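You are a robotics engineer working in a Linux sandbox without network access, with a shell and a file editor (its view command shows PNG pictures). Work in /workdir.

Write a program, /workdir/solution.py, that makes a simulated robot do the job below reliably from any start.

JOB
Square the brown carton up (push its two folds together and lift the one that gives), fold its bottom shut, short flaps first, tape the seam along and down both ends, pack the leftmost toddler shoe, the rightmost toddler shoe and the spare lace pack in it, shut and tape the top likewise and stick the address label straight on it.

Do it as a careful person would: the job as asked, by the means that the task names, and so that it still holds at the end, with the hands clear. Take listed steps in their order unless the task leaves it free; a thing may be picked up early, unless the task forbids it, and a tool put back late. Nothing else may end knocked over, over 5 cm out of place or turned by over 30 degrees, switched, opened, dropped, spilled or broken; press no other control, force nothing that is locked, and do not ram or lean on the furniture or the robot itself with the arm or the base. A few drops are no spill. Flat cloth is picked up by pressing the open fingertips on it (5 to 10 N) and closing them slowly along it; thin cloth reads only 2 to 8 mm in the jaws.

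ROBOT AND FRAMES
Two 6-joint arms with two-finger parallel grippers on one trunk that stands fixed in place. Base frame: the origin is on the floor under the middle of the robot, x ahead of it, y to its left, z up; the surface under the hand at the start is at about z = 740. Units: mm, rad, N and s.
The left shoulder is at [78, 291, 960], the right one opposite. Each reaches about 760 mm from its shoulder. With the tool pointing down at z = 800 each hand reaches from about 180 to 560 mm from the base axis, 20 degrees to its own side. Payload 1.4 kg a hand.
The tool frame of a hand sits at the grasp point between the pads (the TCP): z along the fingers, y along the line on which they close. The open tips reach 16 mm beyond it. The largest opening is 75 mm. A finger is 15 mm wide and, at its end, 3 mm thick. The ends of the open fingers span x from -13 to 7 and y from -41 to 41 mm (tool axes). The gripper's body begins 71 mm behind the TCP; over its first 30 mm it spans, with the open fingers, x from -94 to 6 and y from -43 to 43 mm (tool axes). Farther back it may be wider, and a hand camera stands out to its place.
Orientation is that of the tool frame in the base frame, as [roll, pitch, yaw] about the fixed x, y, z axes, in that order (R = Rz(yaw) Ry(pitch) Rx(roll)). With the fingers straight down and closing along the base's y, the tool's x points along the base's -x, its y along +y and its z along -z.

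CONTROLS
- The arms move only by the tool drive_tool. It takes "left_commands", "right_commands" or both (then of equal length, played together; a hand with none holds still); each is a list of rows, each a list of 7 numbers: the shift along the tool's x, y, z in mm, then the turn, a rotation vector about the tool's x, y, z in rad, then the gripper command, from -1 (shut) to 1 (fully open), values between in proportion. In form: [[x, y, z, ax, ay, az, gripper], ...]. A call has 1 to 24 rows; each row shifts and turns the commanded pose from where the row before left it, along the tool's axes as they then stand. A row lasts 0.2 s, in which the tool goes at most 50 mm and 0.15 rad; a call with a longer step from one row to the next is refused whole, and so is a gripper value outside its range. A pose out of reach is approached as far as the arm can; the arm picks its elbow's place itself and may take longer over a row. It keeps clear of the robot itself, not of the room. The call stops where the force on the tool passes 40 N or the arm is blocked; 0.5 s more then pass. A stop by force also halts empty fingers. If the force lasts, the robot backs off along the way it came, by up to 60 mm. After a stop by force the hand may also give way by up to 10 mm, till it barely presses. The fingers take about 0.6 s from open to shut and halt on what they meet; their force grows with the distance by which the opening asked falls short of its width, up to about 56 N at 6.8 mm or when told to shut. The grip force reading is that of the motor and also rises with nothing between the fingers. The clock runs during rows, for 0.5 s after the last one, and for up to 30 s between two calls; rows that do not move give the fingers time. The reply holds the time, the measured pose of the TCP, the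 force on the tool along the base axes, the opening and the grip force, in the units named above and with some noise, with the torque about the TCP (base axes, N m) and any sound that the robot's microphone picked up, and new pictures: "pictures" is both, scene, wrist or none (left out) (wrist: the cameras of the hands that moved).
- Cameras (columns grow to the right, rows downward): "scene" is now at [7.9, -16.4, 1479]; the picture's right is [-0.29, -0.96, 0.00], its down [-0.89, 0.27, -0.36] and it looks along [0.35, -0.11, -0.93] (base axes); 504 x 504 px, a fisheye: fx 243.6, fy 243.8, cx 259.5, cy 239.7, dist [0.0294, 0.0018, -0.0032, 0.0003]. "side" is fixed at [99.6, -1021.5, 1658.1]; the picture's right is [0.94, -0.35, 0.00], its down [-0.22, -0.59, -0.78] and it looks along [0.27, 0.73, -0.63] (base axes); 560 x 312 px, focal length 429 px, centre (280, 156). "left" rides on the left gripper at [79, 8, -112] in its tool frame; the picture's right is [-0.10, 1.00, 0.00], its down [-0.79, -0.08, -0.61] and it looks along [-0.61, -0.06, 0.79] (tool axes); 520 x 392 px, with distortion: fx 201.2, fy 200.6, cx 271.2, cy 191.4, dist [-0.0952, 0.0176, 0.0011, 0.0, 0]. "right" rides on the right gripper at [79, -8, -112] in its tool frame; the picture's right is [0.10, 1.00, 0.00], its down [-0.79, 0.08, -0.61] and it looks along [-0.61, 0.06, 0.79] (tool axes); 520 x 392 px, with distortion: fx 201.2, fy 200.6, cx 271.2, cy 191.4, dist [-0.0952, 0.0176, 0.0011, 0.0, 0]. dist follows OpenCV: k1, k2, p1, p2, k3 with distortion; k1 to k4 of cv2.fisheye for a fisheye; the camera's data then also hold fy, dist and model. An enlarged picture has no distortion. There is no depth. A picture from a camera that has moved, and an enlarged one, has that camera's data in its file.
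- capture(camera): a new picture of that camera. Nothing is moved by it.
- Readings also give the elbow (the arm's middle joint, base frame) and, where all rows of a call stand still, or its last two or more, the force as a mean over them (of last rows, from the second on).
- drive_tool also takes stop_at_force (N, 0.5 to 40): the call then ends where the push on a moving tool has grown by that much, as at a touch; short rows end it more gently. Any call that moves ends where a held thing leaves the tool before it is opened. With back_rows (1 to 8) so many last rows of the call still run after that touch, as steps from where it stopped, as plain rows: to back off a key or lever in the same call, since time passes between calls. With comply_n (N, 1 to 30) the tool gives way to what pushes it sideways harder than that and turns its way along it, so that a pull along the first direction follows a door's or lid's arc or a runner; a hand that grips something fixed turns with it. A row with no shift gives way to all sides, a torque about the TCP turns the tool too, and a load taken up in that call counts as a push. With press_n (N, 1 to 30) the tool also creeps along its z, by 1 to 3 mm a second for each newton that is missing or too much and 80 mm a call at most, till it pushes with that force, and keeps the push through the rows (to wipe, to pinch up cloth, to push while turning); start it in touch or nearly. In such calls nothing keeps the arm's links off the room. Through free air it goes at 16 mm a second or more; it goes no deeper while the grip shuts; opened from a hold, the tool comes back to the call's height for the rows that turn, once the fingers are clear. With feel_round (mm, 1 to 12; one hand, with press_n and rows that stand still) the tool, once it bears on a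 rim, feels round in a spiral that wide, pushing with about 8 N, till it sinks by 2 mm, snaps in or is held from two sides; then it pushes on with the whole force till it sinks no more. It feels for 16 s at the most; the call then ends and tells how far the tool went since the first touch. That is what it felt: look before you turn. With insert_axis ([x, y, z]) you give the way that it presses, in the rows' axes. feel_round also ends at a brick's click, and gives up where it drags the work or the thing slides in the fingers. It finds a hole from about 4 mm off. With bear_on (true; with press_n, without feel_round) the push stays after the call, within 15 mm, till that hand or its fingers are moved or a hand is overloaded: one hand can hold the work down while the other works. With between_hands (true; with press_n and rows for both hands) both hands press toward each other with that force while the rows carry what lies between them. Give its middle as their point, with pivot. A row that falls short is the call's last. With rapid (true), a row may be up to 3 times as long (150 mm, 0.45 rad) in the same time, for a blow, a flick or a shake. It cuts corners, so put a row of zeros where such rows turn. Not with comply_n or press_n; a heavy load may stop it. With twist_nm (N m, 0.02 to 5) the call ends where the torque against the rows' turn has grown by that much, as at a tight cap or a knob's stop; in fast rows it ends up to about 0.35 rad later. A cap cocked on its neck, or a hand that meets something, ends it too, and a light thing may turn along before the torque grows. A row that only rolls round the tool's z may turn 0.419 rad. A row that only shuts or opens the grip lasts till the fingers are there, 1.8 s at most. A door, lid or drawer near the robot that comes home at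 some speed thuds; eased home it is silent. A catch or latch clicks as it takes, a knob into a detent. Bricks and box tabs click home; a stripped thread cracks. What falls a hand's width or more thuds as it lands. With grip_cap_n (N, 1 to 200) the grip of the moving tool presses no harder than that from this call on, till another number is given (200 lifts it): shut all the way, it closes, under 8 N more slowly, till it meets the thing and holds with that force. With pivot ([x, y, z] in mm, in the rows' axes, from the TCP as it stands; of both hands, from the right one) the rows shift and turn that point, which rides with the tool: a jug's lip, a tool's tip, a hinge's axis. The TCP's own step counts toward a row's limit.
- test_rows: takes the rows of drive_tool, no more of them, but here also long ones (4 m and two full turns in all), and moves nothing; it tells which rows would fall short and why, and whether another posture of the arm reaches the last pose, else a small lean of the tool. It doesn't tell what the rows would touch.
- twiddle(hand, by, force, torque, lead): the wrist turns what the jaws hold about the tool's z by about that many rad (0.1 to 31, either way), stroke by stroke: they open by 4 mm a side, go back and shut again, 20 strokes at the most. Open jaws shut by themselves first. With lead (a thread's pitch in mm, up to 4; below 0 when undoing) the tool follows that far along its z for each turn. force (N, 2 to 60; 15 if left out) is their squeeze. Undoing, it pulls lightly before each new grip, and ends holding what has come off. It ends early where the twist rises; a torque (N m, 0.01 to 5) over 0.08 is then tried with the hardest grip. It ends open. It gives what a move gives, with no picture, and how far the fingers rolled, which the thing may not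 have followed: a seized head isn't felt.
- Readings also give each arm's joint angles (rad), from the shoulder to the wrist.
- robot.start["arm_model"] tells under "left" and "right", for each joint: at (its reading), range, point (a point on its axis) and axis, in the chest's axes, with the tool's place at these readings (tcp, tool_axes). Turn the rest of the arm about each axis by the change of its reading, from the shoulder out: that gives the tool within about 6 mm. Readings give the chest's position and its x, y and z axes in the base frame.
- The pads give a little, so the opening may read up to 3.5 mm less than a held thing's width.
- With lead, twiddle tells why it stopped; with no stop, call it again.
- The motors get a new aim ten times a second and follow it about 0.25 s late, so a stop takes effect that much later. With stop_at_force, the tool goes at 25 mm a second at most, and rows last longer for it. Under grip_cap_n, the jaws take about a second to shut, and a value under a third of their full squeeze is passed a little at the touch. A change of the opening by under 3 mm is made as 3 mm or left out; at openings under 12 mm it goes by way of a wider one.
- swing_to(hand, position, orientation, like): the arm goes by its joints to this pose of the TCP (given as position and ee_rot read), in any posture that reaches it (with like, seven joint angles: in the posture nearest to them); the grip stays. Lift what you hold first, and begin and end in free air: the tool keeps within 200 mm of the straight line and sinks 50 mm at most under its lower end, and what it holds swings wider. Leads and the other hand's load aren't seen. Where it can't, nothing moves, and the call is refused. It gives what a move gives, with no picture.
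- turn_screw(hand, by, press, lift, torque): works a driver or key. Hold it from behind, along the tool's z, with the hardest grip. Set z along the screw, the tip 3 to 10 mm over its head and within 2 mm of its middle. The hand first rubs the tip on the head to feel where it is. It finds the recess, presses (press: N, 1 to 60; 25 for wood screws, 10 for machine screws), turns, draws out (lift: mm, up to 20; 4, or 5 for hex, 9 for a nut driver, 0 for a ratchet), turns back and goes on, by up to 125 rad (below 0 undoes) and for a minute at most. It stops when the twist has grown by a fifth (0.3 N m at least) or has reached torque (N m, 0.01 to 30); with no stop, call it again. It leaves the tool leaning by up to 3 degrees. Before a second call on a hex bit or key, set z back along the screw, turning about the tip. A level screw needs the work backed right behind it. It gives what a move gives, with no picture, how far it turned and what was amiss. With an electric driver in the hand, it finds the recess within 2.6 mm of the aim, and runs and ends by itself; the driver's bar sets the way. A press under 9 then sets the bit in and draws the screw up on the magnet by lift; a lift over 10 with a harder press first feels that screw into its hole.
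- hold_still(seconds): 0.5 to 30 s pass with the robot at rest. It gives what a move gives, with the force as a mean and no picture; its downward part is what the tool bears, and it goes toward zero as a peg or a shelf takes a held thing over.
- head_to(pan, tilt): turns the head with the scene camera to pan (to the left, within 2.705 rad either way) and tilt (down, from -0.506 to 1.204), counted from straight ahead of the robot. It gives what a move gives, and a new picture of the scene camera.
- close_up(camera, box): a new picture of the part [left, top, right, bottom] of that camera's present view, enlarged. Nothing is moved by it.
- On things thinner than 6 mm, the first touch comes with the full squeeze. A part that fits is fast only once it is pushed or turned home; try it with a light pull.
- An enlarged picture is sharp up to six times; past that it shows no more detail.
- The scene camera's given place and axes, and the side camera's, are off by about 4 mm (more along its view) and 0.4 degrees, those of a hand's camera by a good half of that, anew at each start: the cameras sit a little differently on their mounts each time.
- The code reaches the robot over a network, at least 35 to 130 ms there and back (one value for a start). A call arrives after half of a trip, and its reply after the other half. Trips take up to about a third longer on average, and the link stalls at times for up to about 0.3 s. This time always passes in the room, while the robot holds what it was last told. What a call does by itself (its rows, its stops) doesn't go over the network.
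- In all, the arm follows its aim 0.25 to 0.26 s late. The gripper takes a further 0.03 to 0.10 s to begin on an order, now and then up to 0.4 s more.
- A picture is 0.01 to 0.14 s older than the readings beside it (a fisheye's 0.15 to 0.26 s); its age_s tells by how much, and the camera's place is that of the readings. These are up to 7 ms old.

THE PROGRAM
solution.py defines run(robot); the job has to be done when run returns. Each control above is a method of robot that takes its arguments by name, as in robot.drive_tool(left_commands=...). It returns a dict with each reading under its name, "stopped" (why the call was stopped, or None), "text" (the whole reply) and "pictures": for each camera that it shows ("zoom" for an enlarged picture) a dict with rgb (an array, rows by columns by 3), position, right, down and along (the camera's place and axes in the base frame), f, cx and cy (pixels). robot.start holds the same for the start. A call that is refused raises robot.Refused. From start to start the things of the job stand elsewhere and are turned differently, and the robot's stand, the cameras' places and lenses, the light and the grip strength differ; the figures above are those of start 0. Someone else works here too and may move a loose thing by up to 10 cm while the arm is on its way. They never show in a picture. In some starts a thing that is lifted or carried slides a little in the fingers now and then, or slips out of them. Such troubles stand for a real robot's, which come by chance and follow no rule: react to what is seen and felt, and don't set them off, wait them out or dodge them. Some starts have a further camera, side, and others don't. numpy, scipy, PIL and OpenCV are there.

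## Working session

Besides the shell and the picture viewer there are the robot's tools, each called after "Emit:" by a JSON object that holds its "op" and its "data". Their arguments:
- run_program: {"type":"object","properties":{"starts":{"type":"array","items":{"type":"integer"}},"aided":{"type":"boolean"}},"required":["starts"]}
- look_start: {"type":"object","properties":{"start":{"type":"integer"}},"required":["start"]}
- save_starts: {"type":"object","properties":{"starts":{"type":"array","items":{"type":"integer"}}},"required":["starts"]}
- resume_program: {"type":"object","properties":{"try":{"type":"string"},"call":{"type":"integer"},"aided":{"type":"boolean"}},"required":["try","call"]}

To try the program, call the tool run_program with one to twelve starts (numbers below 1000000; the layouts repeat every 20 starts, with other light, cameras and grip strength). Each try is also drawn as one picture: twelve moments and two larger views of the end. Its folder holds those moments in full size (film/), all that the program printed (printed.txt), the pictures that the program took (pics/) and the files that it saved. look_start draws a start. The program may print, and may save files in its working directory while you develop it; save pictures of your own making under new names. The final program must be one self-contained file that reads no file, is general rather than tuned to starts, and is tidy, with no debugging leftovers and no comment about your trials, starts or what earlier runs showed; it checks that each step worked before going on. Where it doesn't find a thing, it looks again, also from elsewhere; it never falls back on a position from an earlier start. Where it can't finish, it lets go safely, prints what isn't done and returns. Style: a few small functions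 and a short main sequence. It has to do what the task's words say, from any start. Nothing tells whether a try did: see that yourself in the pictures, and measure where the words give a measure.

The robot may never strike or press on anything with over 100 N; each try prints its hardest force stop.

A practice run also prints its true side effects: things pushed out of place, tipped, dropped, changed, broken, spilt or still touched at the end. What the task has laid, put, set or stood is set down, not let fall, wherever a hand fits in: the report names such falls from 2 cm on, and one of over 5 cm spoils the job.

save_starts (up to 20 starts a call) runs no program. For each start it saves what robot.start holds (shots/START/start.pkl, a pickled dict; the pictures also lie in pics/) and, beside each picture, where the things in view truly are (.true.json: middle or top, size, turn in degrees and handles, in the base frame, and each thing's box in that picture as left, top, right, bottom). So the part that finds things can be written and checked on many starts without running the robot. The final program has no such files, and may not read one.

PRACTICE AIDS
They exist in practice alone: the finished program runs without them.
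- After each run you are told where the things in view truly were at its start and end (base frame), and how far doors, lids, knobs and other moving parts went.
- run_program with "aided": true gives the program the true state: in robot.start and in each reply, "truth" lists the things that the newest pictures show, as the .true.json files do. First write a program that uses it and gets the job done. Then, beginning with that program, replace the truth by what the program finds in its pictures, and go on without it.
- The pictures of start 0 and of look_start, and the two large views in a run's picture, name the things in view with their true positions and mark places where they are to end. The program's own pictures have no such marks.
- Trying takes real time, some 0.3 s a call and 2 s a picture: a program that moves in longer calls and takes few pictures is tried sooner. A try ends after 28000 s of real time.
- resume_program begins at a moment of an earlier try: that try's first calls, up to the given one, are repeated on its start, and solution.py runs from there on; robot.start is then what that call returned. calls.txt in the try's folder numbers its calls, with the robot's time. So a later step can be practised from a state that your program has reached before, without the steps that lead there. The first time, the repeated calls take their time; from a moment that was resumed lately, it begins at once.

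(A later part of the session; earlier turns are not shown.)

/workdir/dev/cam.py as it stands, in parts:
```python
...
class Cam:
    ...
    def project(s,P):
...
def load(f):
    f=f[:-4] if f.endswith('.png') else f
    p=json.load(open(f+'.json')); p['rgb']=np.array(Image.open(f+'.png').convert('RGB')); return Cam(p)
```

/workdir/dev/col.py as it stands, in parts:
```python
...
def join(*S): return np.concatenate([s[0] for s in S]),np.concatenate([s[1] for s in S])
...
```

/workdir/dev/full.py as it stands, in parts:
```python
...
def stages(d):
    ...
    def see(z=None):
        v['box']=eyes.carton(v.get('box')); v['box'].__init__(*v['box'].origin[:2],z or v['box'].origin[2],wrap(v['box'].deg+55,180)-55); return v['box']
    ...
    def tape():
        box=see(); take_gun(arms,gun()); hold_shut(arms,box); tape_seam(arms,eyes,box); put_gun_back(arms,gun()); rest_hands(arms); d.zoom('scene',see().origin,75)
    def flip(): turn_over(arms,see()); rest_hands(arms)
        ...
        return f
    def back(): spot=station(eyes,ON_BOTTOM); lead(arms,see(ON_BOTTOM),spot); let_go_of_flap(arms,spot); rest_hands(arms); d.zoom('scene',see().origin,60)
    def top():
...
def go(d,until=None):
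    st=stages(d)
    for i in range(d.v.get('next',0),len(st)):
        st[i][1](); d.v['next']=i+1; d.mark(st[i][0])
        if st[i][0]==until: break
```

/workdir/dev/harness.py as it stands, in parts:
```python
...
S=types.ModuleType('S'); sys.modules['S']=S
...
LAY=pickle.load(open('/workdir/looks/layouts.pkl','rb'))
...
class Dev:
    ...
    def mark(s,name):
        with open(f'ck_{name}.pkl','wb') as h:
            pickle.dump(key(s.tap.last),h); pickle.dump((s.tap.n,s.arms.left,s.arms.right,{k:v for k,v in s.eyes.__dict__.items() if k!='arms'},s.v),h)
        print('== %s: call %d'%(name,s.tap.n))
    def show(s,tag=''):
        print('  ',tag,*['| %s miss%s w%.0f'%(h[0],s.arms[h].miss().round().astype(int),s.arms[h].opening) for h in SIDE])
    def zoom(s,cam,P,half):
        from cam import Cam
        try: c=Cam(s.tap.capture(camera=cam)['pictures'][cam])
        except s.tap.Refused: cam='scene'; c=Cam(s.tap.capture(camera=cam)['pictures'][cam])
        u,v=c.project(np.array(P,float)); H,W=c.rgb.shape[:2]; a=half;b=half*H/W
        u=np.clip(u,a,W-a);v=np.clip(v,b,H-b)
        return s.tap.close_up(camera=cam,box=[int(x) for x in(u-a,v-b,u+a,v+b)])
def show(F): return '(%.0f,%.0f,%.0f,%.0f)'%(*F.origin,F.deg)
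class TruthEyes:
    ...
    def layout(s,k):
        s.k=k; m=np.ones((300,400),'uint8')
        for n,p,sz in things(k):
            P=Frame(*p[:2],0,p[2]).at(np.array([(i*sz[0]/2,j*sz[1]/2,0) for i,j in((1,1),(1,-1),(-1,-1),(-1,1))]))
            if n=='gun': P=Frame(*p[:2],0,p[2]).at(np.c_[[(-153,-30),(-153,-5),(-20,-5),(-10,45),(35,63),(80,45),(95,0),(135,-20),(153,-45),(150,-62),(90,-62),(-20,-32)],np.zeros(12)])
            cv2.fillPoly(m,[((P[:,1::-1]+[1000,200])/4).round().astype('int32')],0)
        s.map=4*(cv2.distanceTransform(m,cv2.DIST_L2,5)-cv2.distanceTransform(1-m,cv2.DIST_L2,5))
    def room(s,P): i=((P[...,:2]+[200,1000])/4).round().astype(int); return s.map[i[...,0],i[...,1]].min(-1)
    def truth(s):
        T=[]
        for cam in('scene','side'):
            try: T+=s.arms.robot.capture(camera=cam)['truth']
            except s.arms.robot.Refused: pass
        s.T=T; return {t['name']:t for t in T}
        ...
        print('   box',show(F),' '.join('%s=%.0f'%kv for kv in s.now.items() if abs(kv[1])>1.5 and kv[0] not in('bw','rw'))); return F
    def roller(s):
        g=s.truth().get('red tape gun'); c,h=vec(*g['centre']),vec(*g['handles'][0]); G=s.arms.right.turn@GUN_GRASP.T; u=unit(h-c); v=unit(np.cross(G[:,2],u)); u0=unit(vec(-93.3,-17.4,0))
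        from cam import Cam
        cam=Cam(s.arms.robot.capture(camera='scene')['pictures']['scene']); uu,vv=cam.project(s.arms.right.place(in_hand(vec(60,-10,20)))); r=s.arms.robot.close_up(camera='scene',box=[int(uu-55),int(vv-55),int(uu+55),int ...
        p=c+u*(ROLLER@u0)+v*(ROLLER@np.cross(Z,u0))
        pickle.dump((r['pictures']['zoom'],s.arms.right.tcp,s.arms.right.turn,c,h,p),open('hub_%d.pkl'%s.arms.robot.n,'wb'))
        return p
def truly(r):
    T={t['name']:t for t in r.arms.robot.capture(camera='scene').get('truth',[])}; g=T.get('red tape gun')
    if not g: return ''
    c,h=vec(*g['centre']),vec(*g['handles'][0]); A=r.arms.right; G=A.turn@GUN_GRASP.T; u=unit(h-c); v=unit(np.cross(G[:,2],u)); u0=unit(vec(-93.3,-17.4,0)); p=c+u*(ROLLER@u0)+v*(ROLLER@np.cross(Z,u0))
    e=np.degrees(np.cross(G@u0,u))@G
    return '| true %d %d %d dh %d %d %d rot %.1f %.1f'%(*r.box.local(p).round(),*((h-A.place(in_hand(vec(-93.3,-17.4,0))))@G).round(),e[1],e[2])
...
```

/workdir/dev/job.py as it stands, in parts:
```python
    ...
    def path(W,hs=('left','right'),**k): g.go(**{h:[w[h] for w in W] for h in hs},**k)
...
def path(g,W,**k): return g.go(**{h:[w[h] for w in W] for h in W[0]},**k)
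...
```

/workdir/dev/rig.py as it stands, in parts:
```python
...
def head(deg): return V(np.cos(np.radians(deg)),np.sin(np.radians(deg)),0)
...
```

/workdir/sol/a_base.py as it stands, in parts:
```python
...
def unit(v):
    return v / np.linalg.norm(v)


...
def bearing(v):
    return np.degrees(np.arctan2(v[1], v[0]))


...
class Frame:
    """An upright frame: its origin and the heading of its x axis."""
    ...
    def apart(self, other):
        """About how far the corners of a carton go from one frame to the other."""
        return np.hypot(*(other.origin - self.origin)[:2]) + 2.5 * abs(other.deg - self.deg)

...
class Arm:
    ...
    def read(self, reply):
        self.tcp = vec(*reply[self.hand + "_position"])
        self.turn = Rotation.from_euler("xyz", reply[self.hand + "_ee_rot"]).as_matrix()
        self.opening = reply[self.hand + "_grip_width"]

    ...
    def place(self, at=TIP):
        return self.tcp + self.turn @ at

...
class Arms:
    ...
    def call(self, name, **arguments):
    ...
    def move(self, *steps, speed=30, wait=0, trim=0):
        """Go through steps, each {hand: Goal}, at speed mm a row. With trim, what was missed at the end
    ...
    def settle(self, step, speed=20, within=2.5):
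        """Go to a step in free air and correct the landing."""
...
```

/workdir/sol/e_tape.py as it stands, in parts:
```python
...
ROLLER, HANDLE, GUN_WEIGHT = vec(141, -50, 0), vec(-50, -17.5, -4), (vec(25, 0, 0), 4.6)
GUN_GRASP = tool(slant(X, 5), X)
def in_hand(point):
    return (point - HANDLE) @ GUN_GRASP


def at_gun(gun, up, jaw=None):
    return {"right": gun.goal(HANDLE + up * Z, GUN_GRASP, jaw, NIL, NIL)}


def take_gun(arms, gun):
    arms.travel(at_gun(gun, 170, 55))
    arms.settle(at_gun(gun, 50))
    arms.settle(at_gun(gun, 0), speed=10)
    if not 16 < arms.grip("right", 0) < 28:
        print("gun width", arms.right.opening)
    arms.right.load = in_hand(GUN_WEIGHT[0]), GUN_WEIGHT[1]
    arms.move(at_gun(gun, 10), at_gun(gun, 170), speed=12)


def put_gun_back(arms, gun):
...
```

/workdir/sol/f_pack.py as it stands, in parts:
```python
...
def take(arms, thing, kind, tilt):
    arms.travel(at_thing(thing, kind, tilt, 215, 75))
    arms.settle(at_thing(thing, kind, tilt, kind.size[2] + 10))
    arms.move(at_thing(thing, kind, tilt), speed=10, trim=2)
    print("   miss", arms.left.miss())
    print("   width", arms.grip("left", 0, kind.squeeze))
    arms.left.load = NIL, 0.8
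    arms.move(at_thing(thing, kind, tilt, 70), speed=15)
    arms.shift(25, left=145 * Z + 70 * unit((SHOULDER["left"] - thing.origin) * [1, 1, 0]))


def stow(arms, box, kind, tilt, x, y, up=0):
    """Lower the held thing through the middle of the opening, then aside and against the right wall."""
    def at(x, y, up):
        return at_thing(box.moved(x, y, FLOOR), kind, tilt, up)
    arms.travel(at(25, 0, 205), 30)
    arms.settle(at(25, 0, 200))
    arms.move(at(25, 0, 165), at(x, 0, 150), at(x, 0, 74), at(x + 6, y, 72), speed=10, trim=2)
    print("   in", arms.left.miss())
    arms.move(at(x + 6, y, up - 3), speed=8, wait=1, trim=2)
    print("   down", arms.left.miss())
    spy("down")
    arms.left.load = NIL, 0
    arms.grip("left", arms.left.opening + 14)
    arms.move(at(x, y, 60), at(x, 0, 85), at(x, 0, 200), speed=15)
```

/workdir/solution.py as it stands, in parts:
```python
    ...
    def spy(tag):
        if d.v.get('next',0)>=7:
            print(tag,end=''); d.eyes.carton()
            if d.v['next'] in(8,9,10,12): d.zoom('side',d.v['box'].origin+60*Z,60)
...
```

View /workdir/v/a.png

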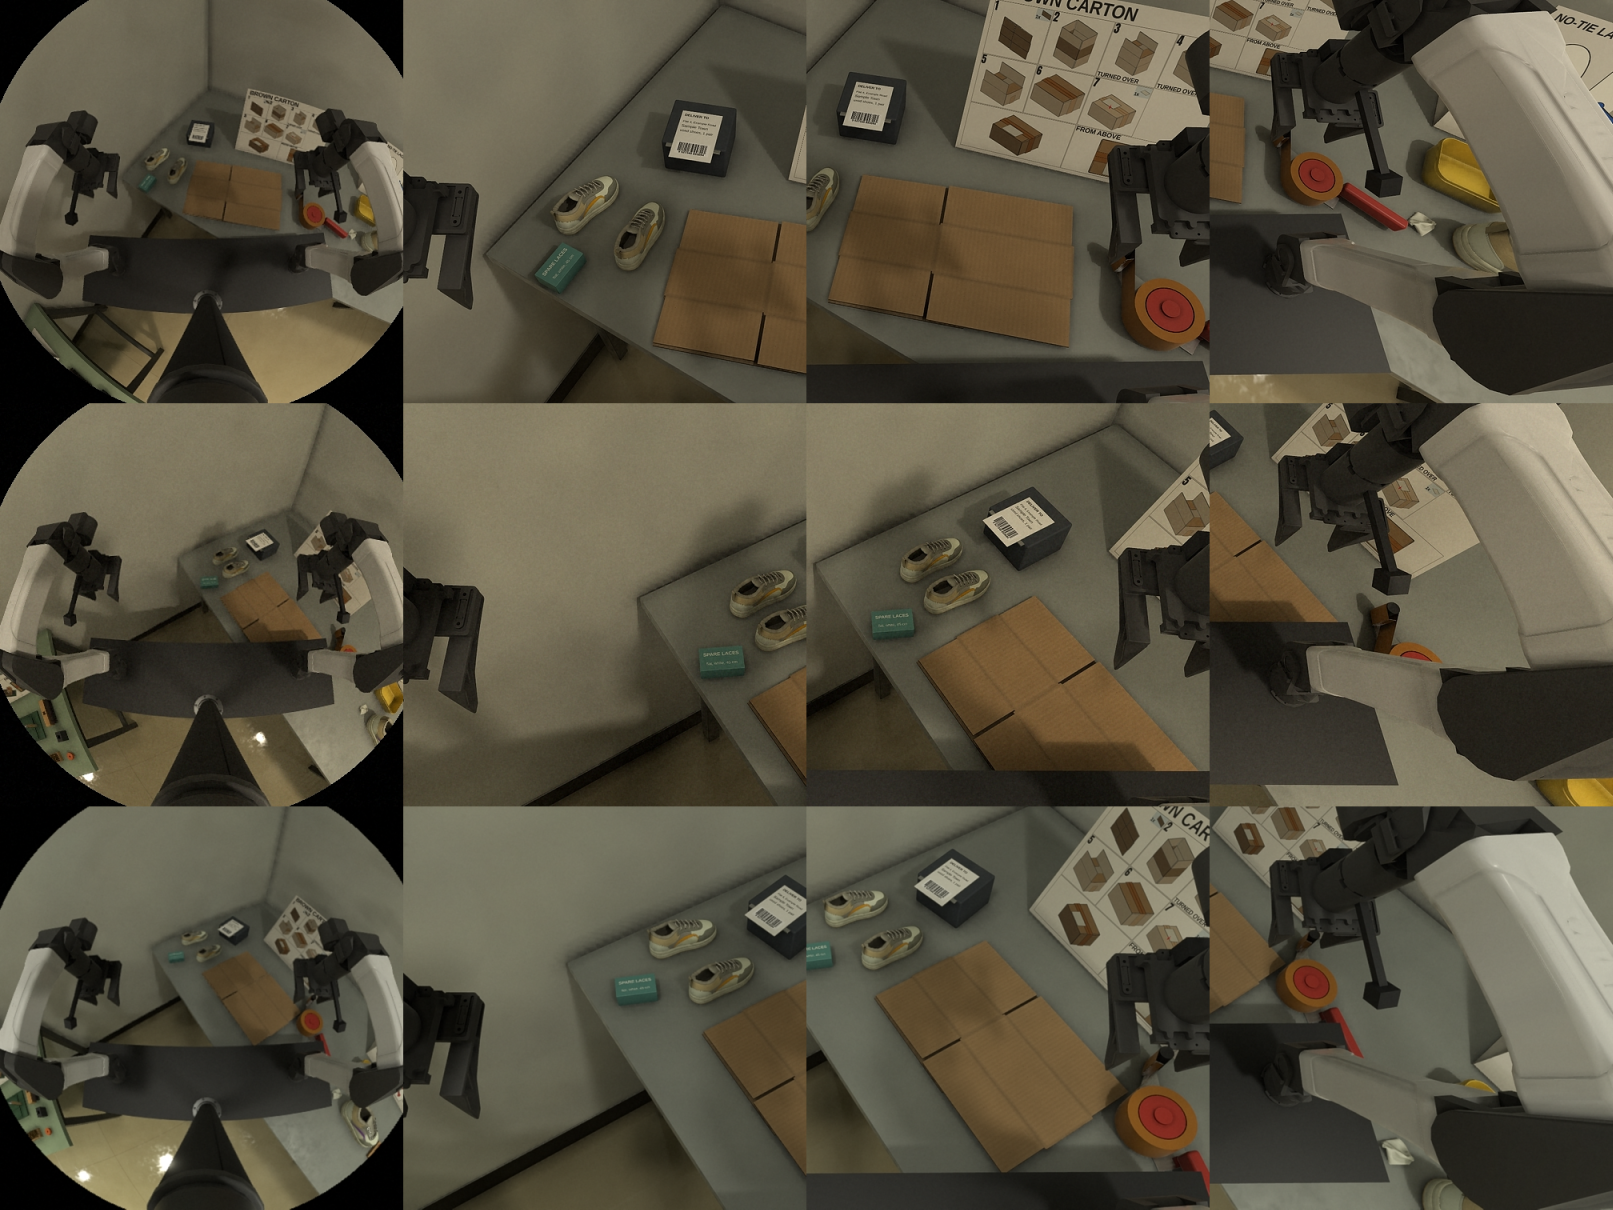

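```bash
cd /workdir; cat dev/mock.py; tail -3 runs/075_start8/calls.txt; tail -3 runs/080_start8/calls.txt; python3 - <<'E'
import pickle
L=pickle.load(open('looks/layouts.pkl','rb'))
for k,l in enumerate(L): print(k,{a:[tuple(int(x) for x in p) for p in b] for a,b in l.items() if a!='other'},[(o[0][:9],tuple(int(x) for x in o[1])) for o in l['other'] if 'leaf' in o[0]])
d=pickle.load(open('looks/3.pkl','rb'))
print({k:v for k,v in d['zr']['pictures']['zoom'].items() if k!='rgb'}); print({k:v for k,v in d['park']['pictures']['scene'].items() if k!='rgb'}); print(d['zr'].keys(), d['zr']['text'])
E
```

```text
"ideal robot: records every Goal passed to Arm.aim and checks sphere clearances"
from harness import *
import col
NEED=np.full(64,30.); NEED[55:60]=(40,45,65,65,55)
class Refused(Exception): pass
class Mock:
    Refused=Refused
    def __init__(s):
        s.P={h:(vec(295,157*k,1000),HANGING.copy()) for h,k in SIDE.items()}; s.jaw={h:75. for h in SIDE}; s.n=0; s.rows=0; s.log=[]; s.start=s.reply()
    def reply(s):
        r=dict(time=0,text='',stopped=None,pictures={})
        for h,(p,R) in s.P.items(): r.update({h+'_position':p.tolist(),h+'_ee_rot':Rotation.from_matrix(R).as_euler('xyz').tolist(),h+'_grip_width':s.jaw[h]})
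        return r
    def head_to(s,**k): return s.reply()
    def drive_tool(s,pictures=None,**k):
        s.n+=1; C={h:k[h+'_commands'] for h in SIDE if h+'_commands' in k}; n=len(next(iter(C.values()))); s.rows+=n
        for i in range(n):
            for h,c in C.items():
                r=np.array(c[i]); p,R=s.P[h]; assert np.linalg.norm(r[:3])<=50 and np.linalg.norm(r[3:6])<=.15 and abs(r[6])<=1,r
                s.P[h]=(p+R@r[:3],R@Rotation.from_rotvec(r[3:6]).as_matrix()); s.jaw[h]=(r[6]+1)*37.5
            s.log.append((s.n,dict(s.P),dict(s.jaw)))
        return s.reply()
def balls(h,p,R,o):
    B=col.balls(o); P=p+B[:,:3]@R.T; J=forward(h,inverse(h,p,R))[2]; t=np.linspace(0,1,6)[:,None]
    return np.r_[P,J[1]+(J[2]-J[1])*t,J[2]+(J[3]-J[2])*t,[(J[3]+J[4])/2]],np.r_[B[:,3],[42]*6,[40]*6,35]
def stiff():
    "goals land exactly"
    S.STIFFNESS[:]=1e9; S.FRICTION[:]=0; Arm.learn=lambda *a,**k:None
def report(m,boxes=(),tag='',quiet=False):
    W={}
    def low(k,v,n):
        if v<W.get(k,(999,))[0]: W[k]=(v,n)
    for n,P,J in m.log:
        B={h:balls(h,*P[h],J[h]) for h in SIDE}; L=B['left']
        low('hands',col.apart((L[0],L[1]+NEED[-len(L[1]):]),B['right']),n)
        for h in SIDE:
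            q=inverse(h,*P[h]); low('q'+h[0],100*min((q-LOW).min(),(HIGH-q).min()),n)
            low('mast',col.apart(B[h],col.MAST)-35,n); low('plate',col.gap((B[h][0][:-13],B[h][1][:-13]),col.PLATE),n)
            for name,p,sz in boxes: low(name,col.gap(B[h],(vec(*p[:2],740+sz[2]/2),spin(Z,p[2]),np.array(sz)/2)),n)
    if not quiet: print(tag,' '.join('%s %d@%d'%(k,*v) for k,v in W.items() if v[0]<25),'| calls',m.n,'rows',m.rows)
    m.log=[]; return W
def gunballs(p,R):
    G=R@GUN_GRASP.T; return col.gun_spheres(p+R@in_hand(ROLLER),G)
def wedge(Sp,p):
    "gap to the leaning leaflet"
    L=Frame(*p[:2],740,p[2]).local(Sp[0]); n=unit(vec(0,-265,150)); d=np.maximum.reduce([(L-vec(0,-96,0))@n,abs(L[:,0])-210,L[:,2]-265]); return (d-Sp[1]).min()
def report(m,boxes=(),tag='',gun=False,box=None,lim=20):
    W={}
    def low(k,v,n):
        if v<W.get(k,(999,))[0]: W[k]=(v,n-m.log[0][0])
    for n,P,J in m.log:
        B={h:balls(h,*P[h],J[h]) for h in SIDE}; L=B['left']
        low('hands',col.apart((L[0],L[1]+NEED[-len(L[1]):]),B['right']),n)
        for h in SIDE: q=inverse(h,*P[h]); low('q'+h[0],100*min((q-LOW).min(),(HIGH-q).min())+13.5,n)
        if gun: B['gun']=gunballs(*P['right']); low('gun-left',col.apart(L,B['gun']),n); low('gun-table',(B['gun'][0][:,2]-B['gun'][1]).min()-740,n)
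        for h,Sp in B.items():
            low('mast',col.apart(Sp,col.MAST)-35,n); low('plate',col.gap(Sp if h=='gun' else (Sp[0][:-13],Sp[1][:-13]),col.PLATE),n)
            for name,p,sz in boxes: low(h[0]+'-'+name,wedge(Sp,p) if name=='leaflet' else col.gap(Sp,(vec(*p[:2],740+sz[2]/2),spin(Z,p[2]),np.array(sz)/2)),n)
    print(tag,' '.join('%s %d@%d'%(k,*v) for k,v in W.items() if v[0]<lim))
    m.log=[]; return W
325 434.1 s capture
326 434.3 s capture
327 435.8 s drive_tool
44 107.1 s drive_tool
45 107.2 s capture
46 107.3 s capture
0 {'flat': [(283, -161, -126)], 'shoes': [(511, 138, -123), (458, 65, -129)], 'pack': [(656, 110, -42)], 'label': [(611, 4, -126)], 'gun': [(212, -561, 54)]} [('carton le', (632, -411, -126))]
1 {'flat': [(402, -198, -148)], 'shoes': [(593, 121, -120), (548, 36, -142)], 'pack': [(519, 246, -28)], 'label': [(738, 28, -142)], 'gun': [(324, -558, 39)]} []
2 {'flat': [(222, -242, -143)], 'shoes': [(526, -23, -140), (455, -77, -146)], 'pack': [(412, 104, 46)], 'label': [(584, -180, -143)], 'gun': [(37, -604, 37)]} [('carton le', (482, -583, -143))]
3 {'flat': [(386, -126, -102)], 'shoes': [(570, 231, -128), (501, 129, -113)], 'pack': [(434, 261, -31)], 'label': [(673, 30, -102)], 'gun': [(242, -484, 49)]} []
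4 {'flat': [(310, -191, -145)], 'shoes': [(625, 13, -142), (551, -38, -148)], 'pack': [(563, 138, -80)], 'label': [(675, -147, -145)], 'gun': [(107, -543, 35)]} [('carton le', (553, -544, -145))]
5 {'flat': [(248, -276, -139)], 'shoes': [(539, -40, -136), (471, -98, -142)], 'pack': [(561, 63, -48)], 'label': [(605, -194, -139)], 'gun': []} [('carton le', (527, -602, -139))]
6 {'flat': [(305, -214, -107)], 'shoes': [(585, 53, -135), (472, 11, -118)], 'pack': [(477, 171, 84)], 'label': [(614, -145, -96)], 'gun': [(155, -615, 50)]} [('carton le', (556, -511, -145))]
7 {'flat': [(319, -196, -135)], 'shoes': [(590, 62, -132), (527, -2, -138)], 'pack': [(679, 78, 140)], 'label': [(669, -86, -135)], 'gun': [(187, -582, 45)]} []
8 {'flat': [(280, -267, -149)], 'shoes': [(606, -82, -146), (529, -128, -152)], 'pack': [(454, -3, -85)], 'label': [(647, -244, -149)], 'gun': [(59, -609, 31)]} [('carton le', (504, -634, -149))]
9 {'flat': [(284, -134, -142)], 'shoes': [(691, -25, -150), (583, -84, -173)], 'pack': [(580, 84, -132)], 'label': [(711, -232, -180)], 'gun': [(248, -510, 21)]} []
10 {'flat': [(357, -88, -102)], 'shoes': [(574, 270, -112), (498, 157, -126)], 'pack': [(444, 300, -126)], 'label': [(642, 90, -144)], 'gun': [(353, -396, 38)]} []
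11 {'flat': [(296, -233, -147)], 'shoes': [(616, -38, -144), (541, -87, -150)], 'pack': [(526, 75, -131)], 'label': [(661, -199, -147)], 'gun': [(84, -580, 33)]} []
12 {'flat': [(426, -199, -149)], 'shoes': [(754, 61, -154), (647, -16, -147)], 'pack': [(623, 146, -81)], 'label': [(765, -127, -135)], 'gun': [(231, -458, 11)]} [('carton le', (622, -501, -150))]
13 {'flat': [(418, -58, -75)], 'shoes': [(363, 347, -113), (344, 223, -93)], 'pack': [(221, 252, 59)], 'label': [(562, 134, -97)], 'gun': [(488, -441, 75)]} []
14 {'flat': [(386, -109, -96)], 'shoes': [(419, 314, -83), (484, 159, -104)], 'pack': [(309, 202, -87)], 'label': [(638, 111, -89)], 'gun': [(483, -478, 83)]} []
15 {'flat': [(336, -125, -110)], 'shoes': [(592, 221, -146), (578, 85, -137)], 'pack': [(460, 154, -67)], 'label': [(691, -72, -101)], 'gun': [(303, -511, 50)]} []
16 {'flat': [(373, -184, -109)], 'shoes': [(535, 156, -134), (468, 67, -128)], 'pack': [(369, 140, 39)], 'label': [(669, -21, -131)], 'gun': [(196, -548, 38)]} [('carton le', (621, -360, -130))]
17 {'flat': [(449, -133, -103)], 'shoes': [(548, 229, -100), (527, 142, -106)], 'pack': [(382, 179, -106)], 'label': [(692, 143, -103)], 'gun': []} []
18 {'flat': [(383, -72, -80)], 'shoes': [(492, 310, -106), (450, 218, -104)], 'pack': [(360, 388, -94)], 'label': [(642, 225, -120)], 'gun': [(500, -429, 108)]} []
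19 {'flat': [(437, -128, -120)], 'shoes': [(498, 277, -106), (561, 121, -113)], 'pack': [(371, 143, -107)], 'label': [(729, 63, -98)], 'gun': [(417, -491, 63)]} []
{'position': array([ 1.7700e+01, -1.0000e-01,  1.4852e+03]), 'right': array([-0.0021, -1.    ,  0.    ]), 'down': array([-0.8904,  0.0019, -0.4552]), 'along': array([ 0.4552, -0.0009, -0.8904]), 'f': 578.7, 'cx': 102.0, 'cy': 312.2, 'age_s': 0.212}
{'position': array([ 1.7700e+01, -1.0000e-01,  1.4852e+03]), 'right': array([-0.0022, -1.    ,  0.    ]), 'down': array([-0.8904,  0.0019, -0.4552]), 'along': array([ 0.4552, -0.001 , -0.8904]), 'f': 243.6, 'cx': 259.5, 'cy': 239.7, 'fy': 243.8, 'dist': array([ 0.0294,  0.0018, -0.0032,  0.0003]), 'model': 'fisheye', 'age_s': 0.218}
dict_keys(['stopped', 'text', '2.38 times; it has an f, cx and cy of its own', 'truth', 'pictures']) 2.38 times; it has an f, cx and cy of its own
```

```bash
cd /workdir; cat > sol/b_see.py <<'E'


# ---------------------------------------------------------------- pictures

class Picture:
    def __init__(self, data):
        self.rgb, self.eye = data["rgb"], vec(*data["position"])
        self.axes = Rotation.from_matrix(np.c_[data["right"], data["down"], data["along"]]).as_matrix()
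        self.focus, self.centre = vec(data["f"], data.get("fy", data["f"])), vec(data["cx"], data["cy"])
        self.fisheye, self.dist = data.get("model") == "fisheye", data.get("dist", np.zeros(4))

    def pixels(self, points):
        seen = (points - self.eye) @ self.axes
        off = np.linalg.norm(seen[..., :2], axis=-1, keepdims=True) + 1e-9
        r = np.arctan2(off, seen[..., 2:])
        r = r if self.fisheye else np.tan(r.clip(0, 1.3))
        return seen[..., :2] / off * r * (1 + self.dist[0] * r**2 + self.dist[1] * r**4) * self.focus + self.centre
E
python3 - <<'E'
import re
s=open('/workdir/dev/harness.py').read()
a=s.index('    def truth(s):'); b=s.index('    def roller(s):')
s=s[:a]+'''    def zoom(s,P,half):
        u,v=np.clip(s.head.pixels(P),half,504-half)
        return s.arms.robot.close_up(camera='scene',box=[int(x) for x in(u-half,v-half,u+half,v+half)])
    def keep(s,tag,r,**more):
        pickle.dump(dict(pic=next(iter(r['pictures'].values())),truth=r['truth'],arms={h:(s.arms[h].tcp,s.arms[h].turn,s.arms[h].opening) for h in SIDE},**more),open('d_%03d_%s.pkl'%(s.arms.robot.n,tag),'wb'))
    def truth(s,P=None,half=90):
        s.r=s.zoom(P,half) if P is not None else s.arms.robot.capture(camera='scene')
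        s.T=s.r['truth']; return {t['name']:t for t in s.T}
    def survey(s):
        s.head=Picture(s.arms.call('head_to',pan=-.3,tilt=1.1)['pictures']['scene']); f=s.flat()
        s.layout(int(np.argmin([f.apart(Frame(*L['flat'][0][:2],740,L['flat'][0][2])) for L in LAY])))
        for P in((520,180),(520,-200),(300,-520)): s.keep('survey',s.zoom(vec(*P,740),100))
    def flat(s):
        T=s.truth(vec(350,-180,740),110); w,k=[(T['brown carton %s wall'%n],k) for n,k in(('right',-120),('left',120),('back',-85)) if 'brown carton %s wall'%n in T][0]
        a=np.cross(Z,w['axis']); a*=-np.sign(a[1]); f=Frame(*(vec(*w['centre'])+k*a)[:2],740,bearing(a)); print('   flat',show(f)); s.keep('flat',s.r,frame=(*f.origin,f.deg)); return f
    def carton(s,guess=None):
        T=s.truth(guess.origin if guess else vec(330,-220,828),90); C={}; A=[]; B=[]
        g=lambda n:T.get('brown carton'+n)
        ax=[vec(*g(' %s wall'%n)['axis']) for n in('right','back','left') if g(' %s wall'%n)]
        ax=unit(np.mean(ax,0)) if ax else -X if guess is None else Z*np.sign(guess.origin[2]-830)
        for n,L,k,h in(('front',A,1,51),('right',B,1,46.6),('back',A,-1,51),('left',B,-1,46.6)):
            w=g('' if n=='front' else ' %s wall'%n)
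            for e,sg in(('bottom',1),('top',-1)):
                f=g(' %s %s flap'%(n,e))
                if f: L.append(-k*sg*vec(*f['axis'])); C[n]=vec(*f['pivot'])-sg*h*ax
            if w:
                C[n]=vec(*w['centre'])
                if 'pivot' in w and not L: L.append(k*unit(C[n]-w['pivot']))
        if not C: print('   box hidden'); return guess
        a=unit(C['right']-C['left']) if 'left' in C and 'right' in C else unit(np.mean(A,0)) if A else np.cross(ax,np.mean(B,0))
        b=unit(C['back']-C['front']) if 'back' in C and 'front' in C else unit(np.mean(B,0)) if B else np.cross(a,ax)
        c=np.mean([C[n]-o for n,o in(('right',120*a),('left',-120*a),('back',85*b),('front',-85*b)) if n in C],0); F=Frame(*c,bearing(a))
        s.now={''.join(w[0] for w in n.split()[2:]):t['now'] for n,t in sorted(T.items()) if 'now' in t and 'carton' in n}
        s.keep('box',s.r,c=c,a=a,b=b,ax=ax)
        print('   box',show(F),'th%.0f'%np.degrees(np.arccos(a@b)),' '.join('%s%.0f'%(k[:2],v) for k,v in s.now.items() if abs(v)>2.5 and k[1]!='w')); return F
'''+s[b:]
a=s.index('    def roller(s):'); b=s.index('def truly')
s=s[:a]+'''    def roller(s):
        g=s.truth(s.arms.right.place(in_hand(vec(60,-10,20))),60).get('red tape gun'); c,h=vec(*g['centre']),vec(*g['handles'][0]); G=s.arms.right.turn@GUN_GRASP.T; u=unit(h-c); v=unit(np.cross(G[:,2],u)); u0=unit(vec(-93.3,-17.4,0))
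        p=c+u*(ROLLER@u0)+v*(ROLLER@np.cross(Z,u0)); s.keep('roller',s.r,p=p)
        return p
'''+s[b:]
s=s.replace("{k:v for k,v in s.eyes.__dict__.items() if k!='arms'}","{k:v for k,v in s.eyes.__dict__.items() if k not in('arms','r')}")
s=s.replace("print('== %s: call %d'%(name,s.tap.n))","print('== %s: call %d t%d'%(name,s.tap.n,s.tap.last['time']))")
open('/workdir/dev/harness.py','w').write(s)
s=open('/workdir/dev/full.py').read()
s=s.replace("d.zoom('scene',see().origin,75)","see()").replace("d.zoom('scene',see().origin,60)","see()")
s=s.replace("    st=stages(d)\n","    st=stages(d)\n    def spy(tag):\n        if tag in('left','right'): d.eyes.keep(tag,d.tap.capture(camera=tag))\n    S.spy=spy\n")
open('/workdir/dev/full.py','w').write(s)
s=open('/workdir/sol/e_tape.py').read()
s=s.replace("    arms.settle(at_gun(gun, 50))\n","    spy('right')\n    arms.settle(at_gun(gun, 50))\n    spy('right')\n").replace("    arms.move(at_gun(gun, 10), at_gun(gun, 170), speed=12)\n","    arms.move(at_gun(gun, 10), at_gun(gun, 170), speed=12)\n    spy('right')\n")
open('/workdir/sol/e_tape.py','w').write(s)
s=open('/workdir/sol/f_pack.py').read()
s=s.replace("kind.size[2] + 10))\n","kind.size[2] + 10))\n    spy('left')\n").replace("    arms.settle(at(25, 0, 200))\n","    arms.settle(at(25, 0, 200))\n    spy('left')\n")
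open('/workdir/sol/f_pack.py','w').write(s)
E
cat solution.py; cd dev && python3 -c "
from full import *
import pickle
d=pickle.load(open('/workdir/looks/3.pkl','rb'))
from cam import Cam
for p in(d['park']['pictures']['scene'],d['right']['pictures']['right'],d['zr']['pictures']['zoom']):
    P=np.array([[400,-300,740.],[250,-550,800]]); print(Cam(p).project(P),Picture(p).pixels(P))
"
```

```text
import sys; sys.path.insert(0,'/workdir/dev')
from full import *
def run(robot):
    d=Dev(robot)
    def spy(tag):
        if d.v.get('next',0)>=7:
            print(tag,end=''); d.eyes.carton()
            if d.v['next'] in(8,9,10,12): d.zoom('side',d.v['box'].origin+60*Z,60)
    S.spy=spy
    go(d)
[[343.3 239.2]
 [420.2 270.1]] [[343.3 239.2]
 [420.2 270.2]]
[[261.9 143.1]
 [113.3  75.1]] [[261.9 143.1]
 [113.1  74.7]]
[[308.6 311. ]
 [545.9 396.2]] [[308.6 311. ]
 [545.9 396.2]]
```

```bash
cd /workdir; cat > solution.py <<'E'
import sys; sys.path.insert(0,'/workdir/dev')
from full import *
def run(robot):
    try: go(Dev(robot))
    except Trouble as t: print('TROUBLE',t)
E
```

```text
(no output)
```

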